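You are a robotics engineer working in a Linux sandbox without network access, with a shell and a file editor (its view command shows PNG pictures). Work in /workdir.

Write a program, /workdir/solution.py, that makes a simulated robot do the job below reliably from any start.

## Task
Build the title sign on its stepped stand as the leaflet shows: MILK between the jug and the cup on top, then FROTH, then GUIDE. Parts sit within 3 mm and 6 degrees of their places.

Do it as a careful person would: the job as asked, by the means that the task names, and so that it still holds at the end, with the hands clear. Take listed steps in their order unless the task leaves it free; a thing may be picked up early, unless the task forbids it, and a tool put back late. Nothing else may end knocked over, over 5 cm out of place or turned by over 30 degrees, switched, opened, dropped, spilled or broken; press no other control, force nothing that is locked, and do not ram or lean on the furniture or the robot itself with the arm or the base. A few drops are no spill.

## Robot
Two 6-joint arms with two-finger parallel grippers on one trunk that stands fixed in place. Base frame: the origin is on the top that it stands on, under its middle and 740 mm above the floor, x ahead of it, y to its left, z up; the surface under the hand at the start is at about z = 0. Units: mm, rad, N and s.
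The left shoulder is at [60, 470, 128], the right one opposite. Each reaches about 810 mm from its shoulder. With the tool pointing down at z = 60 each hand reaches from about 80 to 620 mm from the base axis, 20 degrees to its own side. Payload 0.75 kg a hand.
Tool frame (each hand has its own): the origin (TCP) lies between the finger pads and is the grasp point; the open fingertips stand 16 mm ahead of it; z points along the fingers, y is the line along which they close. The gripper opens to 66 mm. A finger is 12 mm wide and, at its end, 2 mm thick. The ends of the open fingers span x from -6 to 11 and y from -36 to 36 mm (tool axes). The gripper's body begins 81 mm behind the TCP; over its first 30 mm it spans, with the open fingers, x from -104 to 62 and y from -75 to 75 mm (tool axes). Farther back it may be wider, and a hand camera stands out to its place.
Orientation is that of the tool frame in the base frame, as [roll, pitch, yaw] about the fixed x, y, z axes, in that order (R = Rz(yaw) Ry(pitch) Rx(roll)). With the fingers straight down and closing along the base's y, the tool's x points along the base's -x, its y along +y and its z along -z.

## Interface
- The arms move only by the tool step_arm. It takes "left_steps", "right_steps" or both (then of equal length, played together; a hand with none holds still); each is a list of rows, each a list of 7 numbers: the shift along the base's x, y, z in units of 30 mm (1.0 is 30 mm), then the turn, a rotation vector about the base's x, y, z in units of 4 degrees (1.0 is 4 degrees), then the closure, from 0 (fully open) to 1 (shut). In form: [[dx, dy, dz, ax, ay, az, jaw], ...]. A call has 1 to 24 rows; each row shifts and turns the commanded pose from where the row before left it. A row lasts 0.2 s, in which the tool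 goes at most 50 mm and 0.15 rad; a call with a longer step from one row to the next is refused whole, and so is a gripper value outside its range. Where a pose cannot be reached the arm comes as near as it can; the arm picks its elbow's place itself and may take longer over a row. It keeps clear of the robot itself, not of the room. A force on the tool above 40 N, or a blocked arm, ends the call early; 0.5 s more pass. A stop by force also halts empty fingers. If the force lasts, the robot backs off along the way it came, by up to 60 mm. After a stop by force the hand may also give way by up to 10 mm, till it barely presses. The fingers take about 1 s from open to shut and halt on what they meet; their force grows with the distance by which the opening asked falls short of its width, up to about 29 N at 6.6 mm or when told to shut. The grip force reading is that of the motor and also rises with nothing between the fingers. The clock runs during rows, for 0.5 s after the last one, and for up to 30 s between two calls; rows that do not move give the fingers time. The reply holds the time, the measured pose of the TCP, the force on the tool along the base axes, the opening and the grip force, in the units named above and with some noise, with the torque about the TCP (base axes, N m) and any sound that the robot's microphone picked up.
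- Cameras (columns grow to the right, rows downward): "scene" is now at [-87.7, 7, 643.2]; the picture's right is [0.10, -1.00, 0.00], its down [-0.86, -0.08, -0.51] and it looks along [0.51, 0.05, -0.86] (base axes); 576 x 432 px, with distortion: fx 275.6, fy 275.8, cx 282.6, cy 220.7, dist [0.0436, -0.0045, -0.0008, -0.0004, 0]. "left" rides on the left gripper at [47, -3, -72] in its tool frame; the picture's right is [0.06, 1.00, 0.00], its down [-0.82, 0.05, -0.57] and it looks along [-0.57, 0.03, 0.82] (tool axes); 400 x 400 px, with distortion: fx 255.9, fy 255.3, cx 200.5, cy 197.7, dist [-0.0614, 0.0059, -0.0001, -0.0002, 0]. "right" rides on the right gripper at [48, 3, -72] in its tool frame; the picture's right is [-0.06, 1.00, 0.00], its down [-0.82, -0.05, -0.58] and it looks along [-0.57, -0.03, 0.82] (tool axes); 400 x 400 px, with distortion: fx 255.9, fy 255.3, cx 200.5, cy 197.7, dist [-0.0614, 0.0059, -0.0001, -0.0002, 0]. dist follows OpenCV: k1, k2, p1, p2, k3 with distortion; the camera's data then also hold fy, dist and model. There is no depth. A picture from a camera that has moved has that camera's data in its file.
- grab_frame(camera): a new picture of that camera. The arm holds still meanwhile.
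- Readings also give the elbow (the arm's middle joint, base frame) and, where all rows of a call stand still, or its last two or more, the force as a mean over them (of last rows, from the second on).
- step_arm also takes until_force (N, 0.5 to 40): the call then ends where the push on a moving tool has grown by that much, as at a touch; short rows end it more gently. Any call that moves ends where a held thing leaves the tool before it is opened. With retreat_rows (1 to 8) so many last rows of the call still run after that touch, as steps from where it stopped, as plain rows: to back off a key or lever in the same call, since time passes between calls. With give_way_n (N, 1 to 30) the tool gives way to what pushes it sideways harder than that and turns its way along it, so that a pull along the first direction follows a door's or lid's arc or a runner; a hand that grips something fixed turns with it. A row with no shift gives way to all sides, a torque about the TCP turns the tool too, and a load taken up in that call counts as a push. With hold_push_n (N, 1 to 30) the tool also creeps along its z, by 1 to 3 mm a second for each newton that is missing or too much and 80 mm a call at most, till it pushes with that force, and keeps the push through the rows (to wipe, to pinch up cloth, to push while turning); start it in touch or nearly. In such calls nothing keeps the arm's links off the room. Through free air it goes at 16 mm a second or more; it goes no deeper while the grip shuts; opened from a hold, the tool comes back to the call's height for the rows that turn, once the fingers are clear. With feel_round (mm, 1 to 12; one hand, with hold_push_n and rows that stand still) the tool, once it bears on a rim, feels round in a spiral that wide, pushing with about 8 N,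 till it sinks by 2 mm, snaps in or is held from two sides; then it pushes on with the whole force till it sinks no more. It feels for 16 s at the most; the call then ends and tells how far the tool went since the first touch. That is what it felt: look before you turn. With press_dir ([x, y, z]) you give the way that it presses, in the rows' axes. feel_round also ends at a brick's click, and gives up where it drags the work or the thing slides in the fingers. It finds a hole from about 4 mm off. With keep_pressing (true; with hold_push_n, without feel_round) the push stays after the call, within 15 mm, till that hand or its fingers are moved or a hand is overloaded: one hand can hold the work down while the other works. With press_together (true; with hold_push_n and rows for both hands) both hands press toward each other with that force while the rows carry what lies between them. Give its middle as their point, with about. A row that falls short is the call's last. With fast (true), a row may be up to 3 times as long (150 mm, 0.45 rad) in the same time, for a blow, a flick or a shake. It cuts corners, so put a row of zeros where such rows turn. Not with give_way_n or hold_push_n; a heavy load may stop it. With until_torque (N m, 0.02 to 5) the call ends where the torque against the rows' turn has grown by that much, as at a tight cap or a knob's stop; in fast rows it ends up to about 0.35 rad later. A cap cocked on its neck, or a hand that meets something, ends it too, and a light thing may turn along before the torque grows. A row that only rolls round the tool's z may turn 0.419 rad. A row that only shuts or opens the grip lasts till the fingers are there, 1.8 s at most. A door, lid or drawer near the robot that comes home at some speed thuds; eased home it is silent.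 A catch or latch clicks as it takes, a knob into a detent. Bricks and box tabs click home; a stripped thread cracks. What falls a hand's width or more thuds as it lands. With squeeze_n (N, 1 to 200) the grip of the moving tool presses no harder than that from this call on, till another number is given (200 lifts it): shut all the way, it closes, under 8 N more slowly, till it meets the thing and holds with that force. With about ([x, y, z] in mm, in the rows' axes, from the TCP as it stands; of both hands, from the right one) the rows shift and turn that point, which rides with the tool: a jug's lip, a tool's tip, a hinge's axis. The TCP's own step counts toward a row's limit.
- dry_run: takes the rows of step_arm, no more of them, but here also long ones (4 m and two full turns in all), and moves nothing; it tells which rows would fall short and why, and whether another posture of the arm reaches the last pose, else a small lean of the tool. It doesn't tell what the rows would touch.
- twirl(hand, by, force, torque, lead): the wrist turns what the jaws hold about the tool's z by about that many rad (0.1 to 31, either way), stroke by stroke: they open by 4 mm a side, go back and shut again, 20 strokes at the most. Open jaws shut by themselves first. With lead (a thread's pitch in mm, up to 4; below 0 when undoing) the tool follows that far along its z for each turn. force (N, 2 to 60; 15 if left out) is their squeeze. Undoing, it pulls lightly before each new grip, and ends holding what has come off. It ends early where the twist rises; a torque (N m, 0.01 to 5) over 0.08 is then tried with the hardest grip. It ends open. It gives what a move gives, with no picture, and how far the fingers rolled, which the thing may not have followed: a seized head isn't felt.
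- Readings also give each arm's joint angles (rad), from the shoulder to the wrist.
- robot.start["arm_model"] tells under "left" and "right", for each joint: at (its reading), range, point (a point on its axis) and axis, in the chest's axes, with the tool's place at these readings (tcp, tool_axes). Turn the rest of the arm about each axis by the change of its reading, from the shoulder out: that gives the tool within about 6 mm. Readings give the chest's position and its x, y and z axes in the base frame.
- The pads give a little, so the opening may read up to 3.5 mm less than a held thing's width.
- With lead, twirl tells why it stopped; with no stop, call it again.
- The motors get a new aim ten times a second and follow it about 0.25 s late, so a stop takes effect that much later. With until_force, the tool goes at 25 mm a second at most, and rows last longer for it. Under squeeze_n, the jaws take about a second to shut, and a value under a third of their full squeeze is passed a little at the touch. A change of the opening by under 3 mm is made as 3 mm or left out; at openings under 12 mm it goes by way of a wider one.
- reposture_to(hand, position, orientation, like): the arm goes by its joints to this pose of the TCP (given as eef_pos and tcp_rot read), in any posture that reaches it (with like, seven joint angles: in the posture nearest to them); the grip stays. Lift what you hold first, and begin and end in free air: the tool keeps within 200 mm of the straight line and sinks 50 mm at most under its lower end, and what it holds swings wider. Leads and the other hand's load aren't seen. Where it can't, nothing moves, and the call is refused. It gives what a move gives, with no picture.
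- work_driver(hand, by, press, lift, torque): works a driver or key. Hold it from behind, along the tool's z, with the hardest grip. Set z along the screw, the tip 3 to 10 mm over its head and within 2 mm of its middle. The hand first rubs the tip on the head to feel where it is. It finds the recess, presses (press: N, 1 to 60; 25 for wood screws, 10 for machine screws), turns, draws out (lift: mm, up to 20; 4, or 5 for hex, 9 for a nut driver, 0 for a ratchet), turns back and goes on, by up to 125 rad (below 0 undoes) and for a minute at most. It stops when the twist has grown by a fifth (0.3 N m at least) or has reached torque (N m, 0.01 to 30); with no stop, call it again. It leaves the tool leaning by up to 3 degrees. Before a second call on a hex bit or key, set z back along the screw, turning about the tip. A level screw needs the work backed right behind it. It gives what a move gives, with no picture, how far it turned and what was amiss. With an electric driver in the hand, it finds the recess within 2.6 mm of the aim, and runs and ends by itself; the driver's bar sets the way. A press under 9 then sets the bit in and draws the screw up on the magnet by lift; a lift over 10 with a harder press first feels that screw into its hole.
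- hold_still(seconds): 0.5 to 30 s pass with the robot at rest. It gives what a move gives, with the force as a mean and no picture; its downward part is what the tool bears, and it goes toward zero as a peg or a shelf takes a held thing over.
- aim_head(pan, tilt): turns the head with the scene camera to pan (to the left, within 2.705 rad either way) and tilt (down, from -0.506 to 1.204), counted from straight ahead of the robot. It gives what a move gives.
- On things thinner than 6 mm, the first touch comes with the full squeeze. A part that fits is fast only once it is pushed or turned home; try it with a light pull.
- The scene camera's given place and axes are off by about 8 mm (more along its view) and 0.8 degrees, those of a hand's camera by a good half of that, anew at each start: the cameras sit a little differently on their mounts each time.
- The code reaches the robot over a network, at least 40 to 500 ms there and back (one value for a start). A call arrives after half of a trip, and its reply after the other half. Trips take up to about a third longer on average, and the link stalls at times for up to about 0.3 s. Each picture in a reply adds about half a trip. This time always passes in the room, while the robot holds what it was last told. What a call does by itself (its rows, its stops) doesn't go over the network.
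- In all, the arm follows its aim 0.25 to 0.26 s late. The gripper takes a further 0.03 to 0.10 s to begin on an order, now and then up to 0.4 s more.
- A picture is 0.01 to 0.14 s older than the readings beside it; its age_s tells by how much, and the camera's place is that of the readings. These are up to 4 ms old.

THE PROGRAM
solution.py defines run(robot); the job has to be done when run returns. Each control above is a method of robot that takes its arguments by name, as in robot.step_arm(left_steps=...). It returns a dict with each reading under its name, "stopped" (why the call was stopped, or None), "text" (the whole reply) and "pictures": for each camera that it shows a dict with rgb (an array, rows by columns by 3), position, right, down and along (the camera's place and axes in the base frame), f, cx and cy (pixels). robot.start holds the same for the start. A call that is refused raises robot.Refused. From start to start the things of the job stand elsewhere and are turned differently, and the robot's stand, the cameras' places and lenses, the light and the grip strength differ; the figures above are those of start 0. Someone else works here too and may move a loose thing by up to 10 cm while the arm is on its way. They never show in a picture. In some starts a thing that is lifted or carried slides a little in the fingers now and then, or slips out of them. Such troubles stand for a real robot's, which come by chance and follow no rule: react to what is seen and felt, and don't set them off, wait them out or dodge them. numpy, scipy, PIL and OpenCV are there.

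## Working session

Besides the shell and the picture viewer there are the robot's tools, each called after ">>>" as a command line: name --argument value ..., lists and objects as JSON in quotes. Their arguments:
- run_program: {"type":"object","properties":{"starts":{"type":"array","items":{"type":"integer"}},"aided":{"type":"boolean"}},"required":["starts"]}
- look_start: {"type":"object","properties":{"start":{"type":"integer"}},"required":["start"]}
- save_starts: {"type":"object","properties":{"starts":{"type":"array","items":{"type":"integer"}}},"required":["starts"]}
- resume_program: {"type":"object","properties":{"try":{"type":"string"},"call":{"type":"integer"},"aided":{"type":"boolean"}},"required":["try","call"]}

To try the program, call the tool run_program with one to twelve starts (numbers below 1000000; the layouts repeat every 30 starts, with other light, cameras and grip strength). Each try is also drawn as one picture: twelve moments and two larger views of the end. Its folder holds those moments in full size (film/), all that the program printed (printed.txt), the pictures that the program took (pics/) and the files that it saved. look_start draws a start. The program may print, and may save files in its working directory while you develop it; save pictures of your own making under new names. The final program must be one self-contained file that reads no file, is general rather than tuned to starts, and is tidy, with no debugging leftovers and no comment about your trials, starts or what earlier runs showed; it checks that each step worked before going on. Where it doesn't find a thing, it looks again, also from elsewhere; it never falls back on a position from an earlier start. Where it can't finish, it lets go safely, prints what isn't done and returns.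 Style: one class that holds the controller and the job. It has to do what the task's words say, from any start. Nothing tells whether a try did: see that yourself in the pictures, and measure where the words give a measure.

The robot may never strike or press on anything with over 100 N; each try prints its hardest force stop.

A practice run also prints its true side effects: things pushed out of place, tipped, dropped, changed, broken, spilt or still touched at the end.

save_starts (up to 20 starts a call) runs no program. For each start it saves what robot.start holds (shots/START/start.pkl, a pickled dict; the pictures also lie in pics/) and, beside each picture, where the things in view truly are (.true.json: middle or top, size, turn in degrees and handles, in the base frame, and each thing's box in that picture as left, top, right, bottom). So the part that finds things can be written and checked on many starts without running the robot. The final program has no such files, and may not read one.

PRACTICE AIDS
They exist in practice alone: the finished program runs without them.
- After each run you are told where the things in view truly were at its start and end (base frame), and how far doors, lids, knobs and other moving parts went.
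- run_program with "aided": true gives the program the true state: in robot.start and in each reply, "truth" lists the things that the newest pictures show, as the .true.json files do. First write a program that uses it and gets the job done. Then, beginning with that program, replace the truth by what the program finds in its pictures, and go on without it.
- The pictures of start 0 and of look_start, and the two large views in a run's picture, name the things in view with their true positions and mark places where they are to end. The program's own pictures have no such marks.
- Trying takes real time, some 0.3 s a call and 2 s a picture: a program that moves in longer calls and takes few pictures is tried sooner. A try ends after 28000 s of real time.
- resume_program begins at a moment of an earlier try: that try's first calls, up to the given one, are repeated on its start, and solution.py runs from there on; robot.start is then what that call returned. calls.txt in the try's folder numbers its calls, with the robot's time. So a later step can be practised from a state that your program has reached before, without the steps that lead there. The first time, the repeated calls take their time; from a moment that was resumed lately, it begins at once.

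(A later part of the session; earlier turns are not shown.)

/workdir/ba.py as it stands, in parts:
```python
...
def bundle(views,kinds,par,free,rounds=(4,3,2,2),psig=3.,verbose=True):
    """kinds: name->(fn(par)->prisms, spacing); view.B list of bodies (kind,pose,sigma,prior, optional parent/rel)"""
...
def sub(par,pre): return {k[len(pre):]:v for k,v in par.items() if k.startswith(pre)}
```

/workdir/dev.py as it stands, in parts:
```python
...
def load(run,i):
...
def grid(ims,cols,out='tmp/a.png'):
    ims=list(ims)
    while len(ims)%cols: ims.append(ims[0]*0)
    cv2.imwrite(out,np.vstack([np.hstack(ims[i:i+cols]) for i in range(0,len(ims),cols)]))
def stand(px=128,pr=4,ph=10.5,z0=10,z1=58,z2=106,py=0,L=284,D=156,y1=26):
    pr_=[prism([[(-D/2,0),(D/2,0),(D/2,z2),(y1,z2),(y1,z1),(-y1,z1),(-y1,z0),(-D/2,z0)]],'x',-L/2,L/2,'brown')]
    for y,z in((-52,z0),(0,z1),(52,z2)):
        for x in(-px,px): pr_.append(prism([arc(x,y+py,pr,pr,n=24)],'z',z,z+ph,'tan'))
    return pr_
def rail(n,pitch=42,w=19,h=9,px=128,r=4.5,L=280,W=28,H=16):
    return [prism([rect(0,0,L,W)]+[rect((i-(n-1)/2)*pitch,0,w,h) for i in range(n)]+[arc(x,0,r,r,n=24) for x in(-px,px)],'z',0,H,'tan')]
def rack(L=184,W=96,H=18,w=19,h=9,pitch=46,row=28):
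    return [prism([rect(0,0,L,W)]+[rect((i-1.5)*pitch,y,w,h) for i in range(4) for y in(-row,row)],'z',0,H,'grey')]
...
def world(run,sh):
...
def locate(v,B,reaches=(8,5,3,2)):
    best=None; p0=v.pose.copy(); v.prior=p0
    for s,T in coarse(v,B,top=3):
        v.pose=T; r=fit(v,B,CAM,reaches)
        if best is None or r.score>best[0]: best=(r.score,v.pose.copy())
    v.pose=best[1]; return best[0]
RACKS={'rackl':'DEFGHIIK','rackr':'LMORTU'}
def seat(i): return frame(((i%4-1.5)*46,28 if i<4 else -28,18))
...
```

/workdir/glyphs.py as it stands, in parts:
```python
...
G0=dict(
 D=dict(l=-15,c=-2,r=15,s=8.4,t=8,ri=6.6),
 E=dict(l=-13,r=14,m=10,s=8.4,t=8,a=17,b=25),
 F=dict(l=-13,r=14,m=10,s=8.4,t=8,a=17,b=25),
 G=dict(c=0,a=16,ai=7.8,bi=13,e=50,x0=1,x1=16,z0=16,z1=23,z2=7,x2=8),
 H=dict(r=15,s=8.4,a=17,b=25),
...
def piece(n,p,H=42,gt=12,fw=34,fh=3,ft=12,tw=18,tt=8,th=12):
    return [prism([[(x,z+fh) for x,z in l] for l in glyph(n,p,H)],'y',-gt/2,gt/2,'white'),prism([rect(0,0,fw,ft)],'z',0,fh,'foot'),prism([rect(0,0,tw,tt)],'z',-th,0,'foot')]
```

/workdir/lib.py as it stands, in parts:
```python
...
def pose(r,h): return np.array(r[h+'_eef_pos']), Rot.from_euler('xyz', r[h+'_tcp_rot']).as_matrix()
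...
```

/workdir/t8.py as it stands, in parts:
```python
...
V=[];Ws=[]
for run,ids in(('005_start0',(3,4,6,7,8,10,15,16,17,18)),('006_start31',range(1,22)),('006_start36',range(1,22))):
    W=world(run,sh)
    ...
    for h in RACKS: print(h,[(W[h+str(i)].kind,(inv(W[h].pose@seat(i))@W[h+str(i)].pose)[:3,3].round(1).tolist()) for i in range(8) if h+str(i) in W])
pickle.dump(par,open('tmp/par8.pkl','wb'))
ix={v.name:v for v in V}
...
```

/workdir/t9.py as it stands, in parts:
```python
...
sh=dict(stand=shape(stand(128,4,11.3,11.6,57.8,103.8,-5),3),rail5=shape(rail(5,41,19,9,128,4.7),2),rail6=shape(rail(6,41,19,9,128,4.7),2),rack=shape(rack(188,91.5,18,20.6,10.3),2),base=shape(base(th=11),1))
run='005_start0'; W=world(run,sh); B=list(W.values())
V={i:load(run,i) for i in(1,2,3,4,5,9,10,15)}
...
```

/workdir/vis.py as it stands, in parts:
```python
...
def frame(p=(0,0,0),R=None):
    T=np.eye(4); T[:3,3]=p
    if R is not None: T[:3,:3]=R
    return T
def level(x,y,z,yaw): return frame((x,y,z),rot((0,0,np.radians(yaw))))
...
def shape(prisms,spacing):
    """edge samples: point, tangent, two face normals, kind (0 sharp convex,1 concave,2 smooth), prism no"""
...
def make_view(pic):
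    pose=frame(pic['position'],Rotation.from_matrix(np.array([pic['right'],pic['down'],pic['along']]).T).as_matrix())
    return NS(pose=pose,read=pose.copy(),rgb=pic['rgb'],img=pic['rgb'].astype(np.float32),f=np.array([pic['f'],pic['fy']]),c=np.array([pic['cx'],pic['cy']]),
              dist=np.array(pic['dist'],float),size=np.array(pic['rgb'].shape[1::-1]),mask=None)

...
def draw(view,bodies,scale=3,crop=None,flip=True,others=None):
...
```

View /workdir/tmp/a.png

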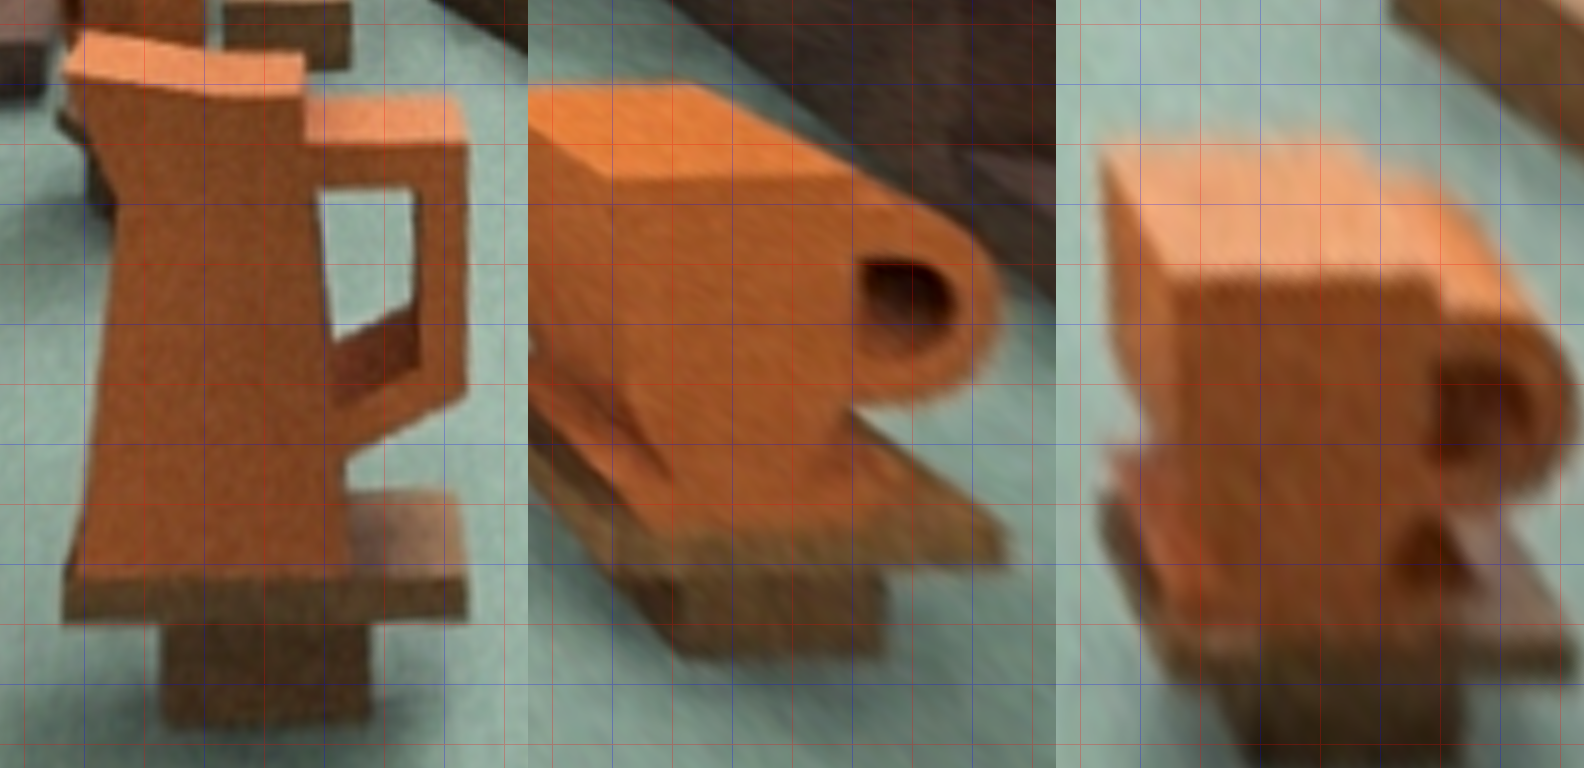

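```bash
cd /workdir; cat >> glyphs.py <<'EOF'
JUG=[[(-16,0),(7,0),(6.5,10),(17,15),(17,36),(3.7,36),(3.3,40),(-5,40),(-17,42),(-12.5,31)],[(4.5,32),(12.7,32),(12.7,17.5),(6,14)]]
CUP=[[(-14,0),(2,0),(2,2),(0,3.5),(3.5,9.5),(8,9),(12,10.5),(15,14),(16,18),(15,22),(12,25.5),(8,27),(4.8,27),(5,30),(-17,30),(-15.5,12),(-12,3.5),(-14,2)],[(4.4,23),(8,23),(11,21),(12,18),(11,15),(8,13),(4,13.5)]]
_g=glyph
for n,L in(('jug',JUG),('cup',CUP)):
    G0[n]={f'{a}{i}_{j}':float(p[k]) for i,l in enumerate(L) for j,p in enumerate(l) for k,a in enumerate('xz') if not(k==1 and p[1]==0)}
def glyph(n,p,H=42):
    if n in('jug','cup'): return [[(p[f'x{i}_{j}'],p.get(f'z{i}_{j}',0)) for j in range(len(l))] for i,l in enumerate(JUG if n=='jug' else CUP)]
    return _g(n,p,H)
EOF
cat > t10.py <<'EOF'
from ba import *
from glyphs import *
par=pickle.load(open('tmp/par8.pkl','rb')); par.update(b_tw=18,b_tt=8,b_th=11)
for n in('jug','cup'):
    for k,x in G0[n].items(): par[f'{n}_{k}']=x
kinds=dict(stand=(lambda p:stand(128,4,11.3,11.6,57.8,103.8,-5),4),rail5=(lambda p:rail(5,41,19,9,128,4.7),3),rail6=(lambda p:rail(6,41,19,9,128,4.7),3),rack=(lambda p:rack(**sub(p,'k_')),2))
for n in G0: kinds[n]=(lambda p,n=n:piece(n,sub(p,n+'_'),**sub(p,'b_')),1.2)
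sh={k:shape(fn(par),sp) for k,(fn,sp) in kinds.items()}
V=[];Ws=[]
for run,ids in(('005_start0',[1,2,3,4,5,6,7,8,9,10,11,12,15,16,17,18]),('006_start31',list(range(1,22))+[26]),('006_start36',list(range(1,22))+[26])):
    W=world(run,sh)
    for h,s in RACKS.items():
        for i,n in enumerate(s):
            if n=='R' and run!='005_start0': continue
            W[h+str(i)]=NS(kind=n,shape=sh[n],pose=W[h].pose@seat(i)@frame((0,0,.3)),sigma=None,name=n)
    if run=='005_start0':
        W['jug']=NS(kind='jug',shape=sh['jug'],pose=level(268,-293,11,-178),sigma=None)
        W['cup']=NS(kind='cup',shape=sh['cup'],pose=level(286.3,-188.5,11,60.5),sigma=None)
    B=list(W.values()); Ws.append(W)
    for i in ids:
        v=load(run,i); v.B=[b for b in B if not(b.kind=='jug' and i>5)]; s=locate(v,v.B)
        if s>.2: V.append(v)
        else: print('drop',run,i,s)
    for b in B: b.sigma=np.array([.5,.5,1e-3,1e-5,1e-5,.01]) if len(b.kind)>4 else np.array([1.5,1.5,2,.003,.003,.02])
free=[k for k in par if k[:3] in('jug','cup','b_t')]
sd=bundle(V,kinds,par,free,(3,3,2,2,2),1.)
print(sub(par,'b_'))
for n in('jug','cup'): print(n,[np.round(l,1).tolist() for l in glyph(n,sub(par,n+'_'))],Ws[0][n].pose[:3,3])
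for W in Ws: print([W[h].pose[2,3].round(2) for h in RACKS])
pickle.dump(par,open('tmp/par10.pkl','wb'))
pickle.dump([dict(name=v.name,hand=v.hand,pose=v.pose,mount=v.mount,tool=v.tool,read=v.d['read'],given=make_view(v.d['pic']).pose) for v in V],open('tmp/cams.pkl','wb'))
ix={v.name[1]:v for v in V if v.name[0]=='005_start0'}
grid([draw(ix[i],ix[i].B,4,(130,100,150,150)) for i in(2,3,4,5)]+[draw(ix[10],ix[10].B,4,(250,220,150,150)),draw(ix[15],ix[15].B,4,(0,240,150,150))],3)
EOF
time python3 t10.py
```

```text
reach 3 n 89665 meanw 0.618 rms 0.161
reach 3 n 89698 meanw 0.620 rms 0.160
reach 2 n 89685 meanw 0.627 rms 0.160
reach 2 n 89717 meanw 0.627 rms 0.160
reach 2 n 89713 meanw 0.627 rms 0.160
{'H': np.float64(42.330745576977954), 'gt': np.float64(12.092488553931904), 'fw': 34, 'fh': np.float64(3.790193205986431), 'ft': np.float64(12.073830984490533), 'tw': np.float64(17.97753208401872), 'tt': np.float64(8.040739339251516), 'th': np.float64(10.17719453735268)}
jug [[[-16.0, 0.0], [6.9, 0.0], [6.6, 9.9], [16.9, 15.0], [16.8, 36.3], [3.0, 36.2], [2.7, 40.3], [-4.8, 40.3], [-17.3, 42.3], [-12.3, 31.3]], [[4.0, 32.3], [12.8, 32.3], [12.9, 17.5], [5.5, 13.7]]] [ 268.17 -294.16   10.35]
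cup [[[-13.4, 0.0], [2.1, 0.0], [2.0, 2.0], [-0.1, 3.7], [3.5, 9.5], [7.9, 9.3], [11.9, 10.8], [14.9, 14.1], [15.8, 18.1], [15.3, 22.2], [12.1, 25.7], [8.0, 27.0], [5.1, 27.0], [5.2, 30.1], [-17.0, 30.1], [-15.2, 12.0], [-12.0, 4.1], [-14.3, 2.1]], [[4.4, 23.0], [7.9, 22.9], [10.9, 20.9], [11.9, 18.0], [11.0, 15.0], [8.1, 13.2], [3.8, 13.8]]] [ 287.71 -187.66   10.42]
[np.float64(0.12), np.float64(-0.25)]
[np.float64(0.4), np.float64(-0.1)]
[np.float64(-0.21), np.float64(0.03)]
real	1m42.329s
user	1m39.467s
sys	0m0.886s
```

View /workdir/tmp/a.png

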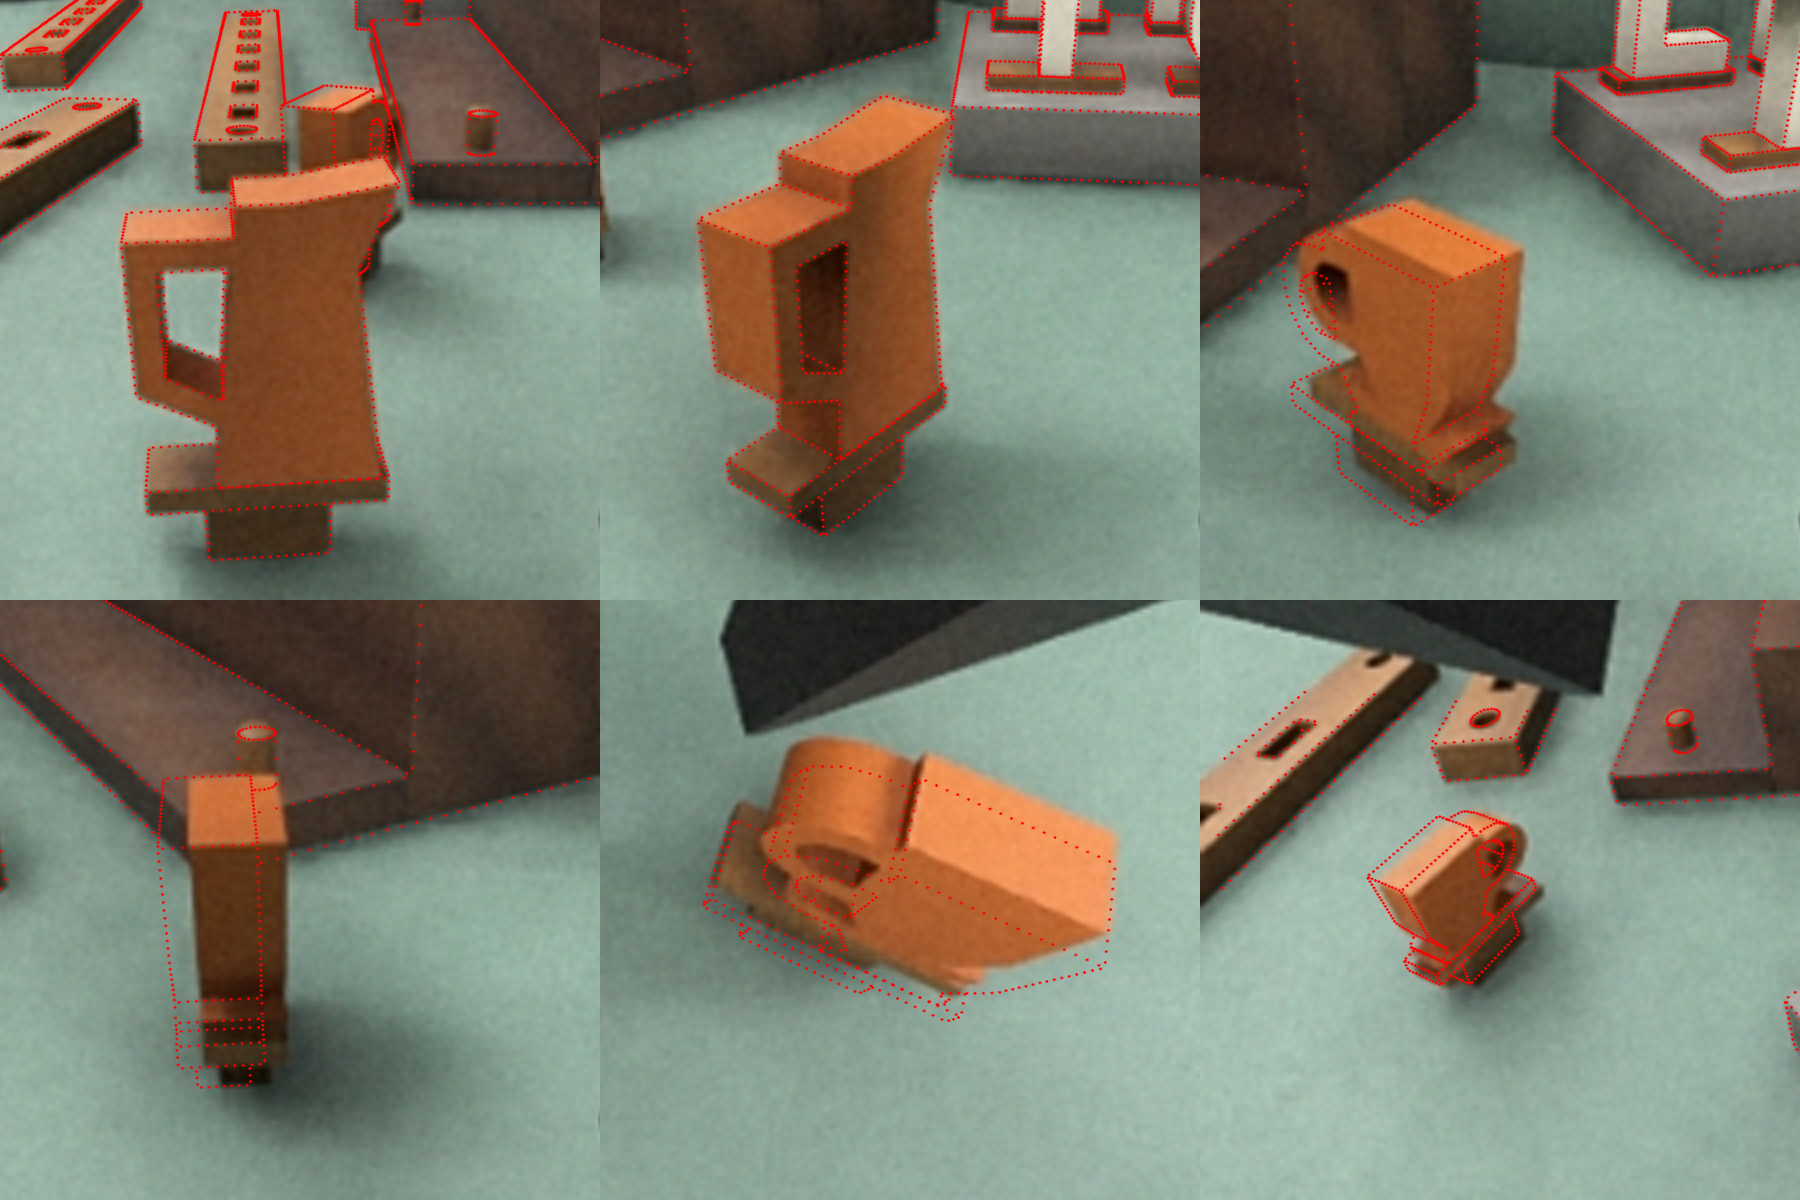

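```bash
cd /workdir && ls && cat lib.py && cat vis.py
```

```text
__pycache__
ba.py
dev.py
glyphs.py
lib.py
pics
runs
sheet.py
shots
solution.py
start0
t1.py
t10.py
t2.py
t3.py
t4.py
t5.py
t6.py
t7.py
t8.py
t9.py
tmp
vis.py
import numpy as np, time, pickle, os, sys, cv2
from scipy.spatial.transform import Rotation as Rot
np.set_printoptions(precision=2, suppress=True, linewidth=200)
R0=np.diag([-1.,1,-1])
def rz(a): return Rot.from_euler('z',a,degrees=True).as_matrix()
def ry(a): return Rot.from_euler('y',a,degrees=True).as_matrix()
def rx(a): return Rot.from_euler('x',a,degrees=True).as_matrix()
def ori(yaw,lean=0,side=0): return rz(yaw)@ry(-lean)@rx(side)@R0
def pose(r,h): return np.array(r[h+'_eef_pos']), Rot.from_euler('xyz', r[h+'_tcp_rot']).as_matrix()
class Dev:
    def __init__(s,robot):
        s.robot=robot; s.r=robot.start
        s.cmd={h:pose(s.r,h) for h in('left','right')}
        s.jaw={'left':0.,'right':0.}
        s.n=0
    def move(s,h,p,R=None,jaw=None,step=45,ang=0.14,extra=0,quiet=False,**k):
        p0,Ra=s.cmd[h]; p=np.array(p,float)
        if R is None: R=Ra
        if jaw is not None: s.jaw[h]=jaw
        w=Rot.from_matrix(R@Ra.T).as_rotvec()
        n=int(max(1,np.ceil(np.linalg.norm(p-p0)/step),np.ceil(np.linalg.norm(w)/ang)))
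        rows=[[*((p-p0)/n/30),*(np.degrees(w)/n/4),s.jaw[h]]]*n+[[0,0,0,0,0,0,s.jaw[h]]]*extra
        for i in range(0,len(rows),24):
            s.r=s.robot.step_arm(**{h+'_steps':[[float(x) for x in r] for r in rows[i:i+24]]},**k)
            if s.r['stopped']: print('STOPPED',s.r['stopped']); break
        s.cmd[h]=(p,R)
        q,Q=pose(s.r,h)
        if not quiet: print('t',s.r['time'],h,'cmd',p,'err',q-p,np.degrees(Rot.from_matrix(Q@R.T).as_rotvec()),'F',s.r[h+'_wrist_force'],'w',s.r[h+'_grip_width'],s.r[h+'_joint angles'])
        return s.r
    def snap(s,cam,name=None):
        r=s.robot.grab_frame(camera=cam)
        d=dict(pic=r['pictures'][cam],cam=cam,truth=r.get('truth'),read={k:v for k,v in s.r.items() if k not in('pictures','truth','text','arm_model')})
        pickle.dump(d,open('v%03d_%s.pkl'%(s.n,name or cam),'wb')); s.n+=1
        return d
    def look(s,h,target,dist,yaw,lean,name=None,**k):
        R=ori(yaw,lean)
        along=R@np.array([-0.57,0,0.82]); cam=np.array(target)-dist*along
        p=cam-R@np.array([47,0,-72])
        s.move(h,p,R,extra=1,**k)
        return s.snap(h,name)
import numpy as np, cv2
from types import SimpleNamespace as NS
from scipy.spatial.transform import Rotation

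def unit(v): return v/np.maximum(np.linalg.norm(v,axis=-1,keepdims=True),1e-9)
def rot(v): return cv2.Rodrigues(np.asarray(v,float))[0]
def rotvec(R): return Rotation.from_matrix(R).as_rotvec()
def frame(p=(0,0,0),R=None):
    T=np.eye(4); T[:3,3]=p
    if R is not None: T[:3,:3]=R
    return T
def level(x,y,z,yaw): return frame((x,y,z),rot((0,0,np.radians(yaw))))
def inv(T): return frame(-T[:3,:3].T@T[:3,3],T[:3,:3].T)
def apply(T,P): return np.asarray(P)@T[:3,:3].T+T[:3,3]
def nudge(T,d): return frame(T[:3,3]+d[:3],rot(d[3:])@T[:3,:3])
def gap(A,B): return np.r_[A[:3,3]-B[:3,3],rotvec(A[:3,:3]@B[:3,:3].T)]
def rect(u,v,w,h): return [(u-w/2,v-h/2),(u+w/2,v-h/2),(u+w/2,v+h/2),(u-w/2,v+h/2)]
def arc(u,v,a,b,start=0,end=360,n=16):
    t=np.radians(np.linspace(start,end,n,endpoint=abs(end-start)<360))
    return list(zip(u+a*np.cos(t),v+b*np.sin(t)))

AXES={'x':np.array([[0,1,0],[0,0,1],[1,0,0.]]),'y':np.array([[1,0,0],[0,0,1],[0,1,0.]]),'z':np.eye(3)}
def prism(loops,axis,lo,hi,colour):
    rings=[]
    for i,loop in enumerate(loops):
        a=np.array(loop,float); b=np.roll(a,-1,0)
        ccw=np.sum(a[:,0]*b[:,1]-a[:,1]*b[:,0])>0
        rings.append(a if ccw==(i==0) else a[::-1])
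    a=np.vstack(rings); b=np.vstack([np.roll(r,-1,0) for r in rings])
    return NS(rings=rings,a=a,b=b,lo=lo,hi=hi,axes=AXES[axis],colour=colour,
              low=np.r_[a.min(0),lo],high=np.r_[a.max(0),hi])

def shape(prisms,spacing):
    """edge samples: point, tangent, two face normals, kind (0 sharp convex,1 concave,2 smooth), prism no"""
    rows=[]; edge=0
    def add(p,q,n1,n2,kind,k,pr):
        nonlocal edge
        L=np.linalg.norm(q-p); n=max(1,int(round(L/spacing-0.01)))
        for t in (np.arange(n)+.5)/n:
            rows.append(np.r_[(p+t*(q-p))@pr.axes,(q-p)/L@pr.axes,n1@pr.axes,n2@pr.axes,kind,k,edge,L/n,t])
        edge+=1
    for k,pr in enumerate(prisms):
        for ring in pr.rings:
            d=unit(np.roll(ring,-1,0)-ring); nrm=np.c_[d[:,1],-d[:,0],np.zeros(len(d))]
            for i in range(len(ring)):
                p,q=ring[i],ring[(i+1)%len(ring)]
                for w,s in((pr.lo,-1),(pr.hi,1)):
                    add(np.r_[p,w],np.r_[q,w],nrm[i],np.array([0,0,s]),0,k,pr)
                convex=d[i-1,0]*d[i,1]-d[i-1,1]*d[i,0]>0
                smooth=d[i-1]@d[i]>0.85
                if convex or not smooth:
                    add(np.r_[p,pr.lo],np.r_[p,pr.hi],nrm[i-1],nrm[i],2 if smooth else 0 if convex else 1,k,pr)
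    r=np.array(rows)
    return NS(prisms=prisms,P=r[:,0:3],T=r[:,3:6],n1=r[:,6:9],n2=r[:,9:12],kind=r[:,12].astype(int),part=r[:,13].astype(int),edge=r[:,14].astype(int),span=r[:,15],t=r[:,16])

def inside(pr,q):
    a,b=pr.a,pr.b
    cross=(a[:,1]>q[:,1:2])!=(b[:,1]>q[:,1:2])
    x=a[:,0]+(q[:,1:2]-a[:,1])*(b[:,0]-a[:,0])/np.where(b[:,1]==a[:,1],1e-9,b[:,1]-a[:,1])
    return (cross&(q[:,0:1]<x)).sum(1)%2==1

def hidden(eye,P,bodies,trim=0.8):
    """which of the points P are behind any body"""
    out=np.zeros(len(P),bool)
    ends=P+unit(eye-P)*trim
    for body in bodies:
        back=inv(body.pose); e0=apply(back,eye); Q0=apply(back,ends)
        for pr in body.shape.prisms:
            e=pr.axes@e0; d=Q0@pr.axes.T-e
            d=np.where(np.abs(d)<1e-9,1e-9,d)
            ta,tb=(pr.low+.02-e)/d,(pr.high-.02-e)/d
            t0=np.maximum(np.minimum(ta,tb).max(1),0); t1=np.minimum(np.maximum(ta,tb).min(1),1)
            i=np.flatnonzero((t0<t1)&~out)
            if not len(i): continue
            p=e[:2]+t0[i,None]*d[i,:2]; r=(t1-t0)[i,None]*d[i,:2]
            s=pr.b-pr.a; ax=pr.a[:,0]-p[:,0:1]; ay=pr.a[:,1]-p[:,1:2]
            den=r[:,0:1]*s[:,1]-r[:,1:2]*s[:,0]; den=np.where(np.abs(den)<1e-12,1e-12,den)
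            t=(ax*s[:,1]-ay*s[:,0])/den; u=(ax*r[:,1:2]-ay*r[:,0:1])/den
            out[i]=((t>0)&(t<1)&(u>=0)&(u<=1)).any(1)|inside(pr,p+r/2)
    return out

def make_view(pic):
    pose=frame(pic['position'],Rotation.from_matrix(np.array([pic['right'],pic['down'],pic['along']]).T).as_matrix())
    return NS(pose=pose,read=pose.copy(),rgb=pic['rgb'],img=pic['rgb'].astype(np.float32),f=np.array([pic['f'],pic['fy']]),c=np.array([pic['cx'],pic['cy']]),
              dist=np.array(pic['dist'],float),size=np.array(pic['rgb'].shape[1::-1]),mask=None)

def project(view,P,pose=None):
    Q=apply(inv(view.pose if pose is None else pose),P)
    z=np.maximum(Q[...,2],1.); x,y=Q[...,0]/z,Q[...,1]/z
    k1,k2,p1,p2,_=view.dist
    r2=np.minimum(x*x+y*y,2.5); k=1+r2*(k1+k2*r2)
    return np.stack([x*k+2*p1*x*y+p2*(r2+2*x*x),y*k+2*p2*x*y+p1*(r2+2*y*y)],-1)*view.f+view.c, Q[...,2]

def rays(view,uv):
    K=np.array([[view.f[0],0,view.c[0]],[0,view.f[1],view.c[1]],[0,0,1]])
    xy=cv2.undistortPoints(np.array(uv,float).reshape(-1,1,2),K,view.dist).reshape(-1,2)
    return np.c_[xy,np.ones(len(xy))]@view.pose[:3,:3].T
def on_plane(view,uv,z):
    d=rays(view,uv); e=view.pose[:3,3]
    return e+d*((z-e[2])/np.minimum(d[:,2],-1e-3))[:,None]

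def visible(view,body,others,margin=4):
    s=body.shape; eye=view.pose[:3,3]
    v=unit(apply(inv(body.pose),eye)-s.P)
    f1,f2=(s.n1*v).sum(1),(s.n2*v).sum(1)
    ok=np.where(s.kind==0,(f1>0.02)|(f2>0.02),np.where(s.kind==1,(f1>0.02)&(f2>0.02),f1*f2<0))
    P=apply(body.pose,s.P); uv,z=project(view,P)
    ok&=(z>15)&(uv>margin).all(1)&(uv<view.size-1-margin).all(1)
    i=np.flatnonzero(ok)
    if view.mask is not None: i=i[view.mask[uv[i,1].round().astype(int),uv[i,0].round().astype(int)]==0]
    i=i[~hidden(eye,P[i],others)]
    t=project(view,P[i]+0.5*s.T[i]@body.pose[:3,:3].T)[0]-uv[i]
    length=2*np.linalg.norm(t,axis=1)*s.span[i]; t=unit(t)
    return NS(i=i,uv=uv[i],n=np.c_[-t[:,1],t[:,0]],length=length,outline=(f1*f2<0)[i])

def profiles(view,uv,n,reach,img=None):
    s=np.arange(-reach-1.5,reach+1.51,0.5); t=np.c_[n[:,1],-n[:,0]]
    xy=(uv[:,None,None]+s[None,:,None,None]*n[:,None,None]+np.array([-1.,0,1])[None,None,:,None]*t[:,None,None]).astype(np.float32)
    xy=xy.reshape(len(uv),-1,2)
    p=cv2.remap(view.img if img is None else img,xy[...,0],xy[...,1],cv2.INTER_CUBIC,borderMode=cv2.BORDER_REPLICATE)
    p=p.reshape(len(uv),len(s),3,-1).mean(2)
    g=(p[:,4:]+p[:,3:-1]-p[:,1:-3]-p[:,:-4])/3
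    return s[2:-2],np.linalg.norm(g,axis=2)

def find_edges(view,uv,n,reach,keep=3):
    s,g=profiles(view,uv,n,reach)
    a,b,c=g[:,:-2],g[:,1:-1],g[:,2:]
    peak=np.where((b>=a)&(b>c),b,0)
    at=s[1:-1]+0.25*(a-c)/np.minimum(a-2*b+c,-1e-6)
    best=np.argsort(-peak,1)[:,:keep]
    return np.take_along_axis(at,best,1),np.take_along_axis(peak,best,1)

def draw(view,bodies,scale=3,crop=None,flip=True,others=None):
    im=cv2.resize(view.rgb[:,:,::-1].copy(),None,fx=scale,fy=scale,interpolation=cv2.INTER_CUBIC)
    for b in bodies:
        e=visible(view,b,others or bodies)
        for p in e.uv:
            cv2.circle(im,tuple(int(x) for x in np.round(((p+.5)*scale-.5)*4)),3,(0,0,255) if not getattr(b,'held',0) else (255,0,255),-1,cv2.LINE_AA,2)
    if flip and view.size[0]==400: im=im[::-1,::-1]
    if crop: im=im[int(crop[1]*scale):int((crop[1]+crop[3])*scale),int(crop[0]*scale):int((crop[0]+crop[2])*scale)]
    return np.ascontiguousarray(im)

# finger outline lines in the tool frame (one finger, inner tip at y=0)
FINGER_LINES=[((-2.8,.25,13),(-24,6.14,-45),16),((.75,-.05,16),(5.75,-.02,16),5),((8.88,3.7,12),(14.3,15.35,-15),12)]
FINGER_HULL=np.array([(-1.75,0,16),(8.25,0,16),(8.3,2.2,16),(14.3,15.4,-15),(20,21,-30),(28,8,-48),(28,26,-48),(30,8,-58),(-27,6.8,-52),(-29,7.5,-60),(-27,26,-55),(-10,20,-20),(-22,8,-75),(25,8,-70),(25,60,-70),(-22,60,-70)])
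def finger_points(w):
    P=[];T=[]
    for s in(1,-1):
        for k,(a,b,n) in enumerate(FINGER_LINES):
            q=np.linspace(a,b,n)*(1,s,1)+(0,s*w/2,0); P.append(q); T.append(np.tile(unit(q[1]-q[0])*(s if k else -s),(n,1)))
    return np.vstack(P),np.vstack(T)
def normals(v,P,T):
    uv=project(v,P)[0];t=unit(project(v,P+T)[0]-uv);return uv,np.c_[-t[:,1],t[:,0]]
def fit_mount(v,nominal,w):
    from scipy.optimize import least_squares
    v=NS(**vars(v)); v.pose=nominal
    P,T=finger_points(w); uv,n=normals(v,P,T)
    lg=cv2.GaussianBlur(np.log(v.img.mean(2)+15),(0,0),1.5); gx=cv2.Sobel(lg,-1,1,0);gy=cv2.Sobel(lg,-1,0,1)
    G=np.stack(np.meshgrid(np.arange(-14,14.1,1),np.arange(-10,10.1,1),np.arange(-20,20.1,1.5),indexing='ij'),-1).reshape(-1,3)
    q=project(v,P[None]-G[:,None])[0].round().astype(int).clip(0,399)
    sc=(gx[q[...,1],q[...,0]]*n[:,0]+gy[q[...,1],q[...,0]]*n[:,1]).clip(-1,1).mean(1)
    d=np.r_[G[np.argmin(sc)],0,0,0]
    for reach in(4,2,2):
        v.pose=nudge(nominal,d); uv,n=normals(v,P,T); at,pk=find_edges(v,uv,n,reach,1)
        ok=(pk[:,0]>10)&(uv>4).all(1)&(uv<395).all(1); m=(uv+at*n)[ok]
        d=least_squares(lambda d:np.r_[((project(v,P[ok],nudge(nominal,d))[0]-m)*n[ok]).sum(1)/.3,d/(5,5,8,.01,.01,.01)],d,loss='soft_l1',x_scale='jac').x
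    return nudge(nominal,d)
def finger_mask(v,mount,w,grow=3):
    m=np.zeros(v.rgb.shape[:2],np.uint8)
    for s in(1,-1):
        P=FINGER_HULL*(1,s,1)+(0,s*w/2,0)
        for idx in(range(12),[5,6,7,8,9,10,12,13,14,15]):
            Q=P[list(idx)]; Q=np.vstack([Q+(Q[i]-Q)*t for i in range(len(Q)) for t in(0,.25,.5)])
            cv2.fillConvexPoly(m,cv2.convexHull(project(v,Q,mount)[0].clip(-3000,3000).round().astype(np.int32)),1)
    return cv2.dilate(m,cv2.getStructuringElement(cv2.MORPH_ELLIPSE,(2*grow+1,)*2))

def thin(e,step=3.):
    """keep about one sample in every step pixels"""
    c=np.cumsum(np.minimum(e.length,step))/step
    k=np.floor(c)>np.floor(np.r_[0,c[:-1]])
    return NS(**{a:b[k] for a,b in vars(e).items()})

def jac(view,P,n):
    """d(n.uv)/dP"""
    Q=apply(inv(view.pose),P); z=Q[:,2]; x,y=Q[:,0]/z,Q[:,1]/z; r2=x*x+y*y
    k1,k2=view.dist[:2]; k=1+r2*(k1+k2*r2); dk=2*(k1+2*k2*r2)
    m=n*view.f; dot=(m[:,0]*x+m[:,1]*y)*dk; a,b=m[:,0]*k+dot*x,m[:,1]*k+dot*y
    return np.c_[a,b,-a*x-b*y]/z[:,None]@view.pose[:3,:3].T

def fit(view,bodies,cam_sigma,reaches=(8,4,2),others=None):
    """bodies have .sigma (6) or None; returns stats"""
    others=others or bodies
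    movers=[view]+[b for b in bodies if b.sigma is not None]
    prior=[m.pose.copy() if getattr(m,'prior',None) is None else m.prior for m in movers]
    info=1/np.concatenate([cam_sigma]+[b.sigma for b in movers[1:]])**2
    for reach in reaches:
        obs=[]
        for b in bodies:
            e=thin(visible(view,b,others))
            if len(e.i): e.at,e.peak=find_edges(view,e.uv,e.n,reach); obs.append((b,e))
        for it in range(6):
            scale=max(0.5,reach*0.6**(it+1))
            H=np.diag(info); g=-info*np.concatenate([gap(m.pose,p) for m,p in zip(movers,prior)])
            for b,e in obs:
                P=apply(b.pose,b.shape.P[e.i])
                r=e.at-((project(view,P)[0]-e.uv)*e.n).sum(1)[:,None]
                q=np.clip((e.peak-4)/20,0,1)*np.sqrt(e.peak/np.maximum(e.peak[:,:1],1))
                w=q/(1+(r/scale)**2)**2; k=w.argmax(1)[:,None]
                e.r=np.take_along_axis(r,k,1)[:,0]; e.w=np.take_along_axis(w,k,1)[:,0]; e.q=np.take_along_axis(q,k,1)[:,0]
                e.m=e.uv+np.take_along_axis(e.at,k,1)*e.n
                d=jac(view,P,e.n); J=np.zeros((len(P),len(info)))
                J[:,:6]=-np.c_[d,np.cross(P-view.pose[:3,3],d)]
                for j,m in enumerate(movers):
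                    if m is b: J[:,6*j:6*j+6]=np.c_[d,np.cross(P-b.pose[:3,3],d)]
                w=e.w/(2*scale)**2
                H+=J.T@(J*w[:,None]); g+=J.T@(w*e.r)
            step=np.linalg.solve(H,g)
            for j,m in enumerate(movers): m.pose=nudge(m.pose,step[6*j:6*j+6])
    return NS(obs=obs,cov=np.linalg.inv(H),score=sum(e.w.sum() for b,e in obs)/max(1,sum(len(e.w) for b,e in obs)))

def edge_maps(view,blur=1.5):
    im=cv2.GaussianBlur(np.sqrt(view.img+8),(0,0),1.0); gx=cv2.Sobel(im,-1,1,0);gy=cv2.Sobel(im,-1,0,1)
    maps=[]
    xx,xy,yy=(gx*gx).sum(2),(gx*gy).sum(2),(gy*gy).sum(2)
    for a in np.arange(8)*np.pi/8:
        c,s=np.cos(a),np.sin(a)
        along=np.sqrt(np.maximum(c*c*xx+2*c*s*xy+s*s*yy,0)); across=np.sqrt(np.maximum(s*s*xx-2*c*s*xy+c*c*yy,0))
        m=np.tanh(np.maximum(along-1.5*across-.5,0)/4).astype(np.float32)
        if view.mask is not None: m[view.mask>0]=0.15
        maps.append(cv2.GaussianBlur(m,(0,0),blur))
    return np.array(maps)
def coarse(view,bodies,span=36,top=5):
    maps=edge_maps(view); es=[thin(visible(view,b,bodies),7) for b in bodies]
    P=np.vstack([apply(b.pose,b.shape.P[e.i]) for b,e in zip(bodies,es)]); n=np.vstack([e.n for e in es])
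    ang=np.arctan2(n[:,1],n[:,0]); dist=np.median(project(view,P)[1]); out=[]
    pad=np.pad(maps,((0,0),(2*span+40,)*2,(2*span+40,)*2),constant_values=.15)
    for roll in np.radians(np.arange(-6,6.1,1.5)):
        for dz in(-.08,-.04,0,.04,.08):
            T=view.pose@frame((0,0,dz*dist),rot((0,0,roll)))
            uv=project(view,P,T)[0].round().astype(int).clip(-35,435)+2*span+40; o=np.round((ang-roll)/np.pi*8).astype(int)%8
            acc=np.zeros((span+1,span+1),np.float32)
            for (u,v),k in zip(uv,o): acc+=pad[k,v-span:v+span+1:2,u-span:u+span+1:2]
            j,i=np.unravel_index(acc.argmax(),acc.shape); du,dv=2*i-span,2*j-span
            out.append((acc.max()/len(P),T@frame(R=rot((dv/view.f[0]/1.1,-du/view.f[0]/1.1,0)))))
    out.sort(key=lambda x:-x[0]); return out[:top]
```

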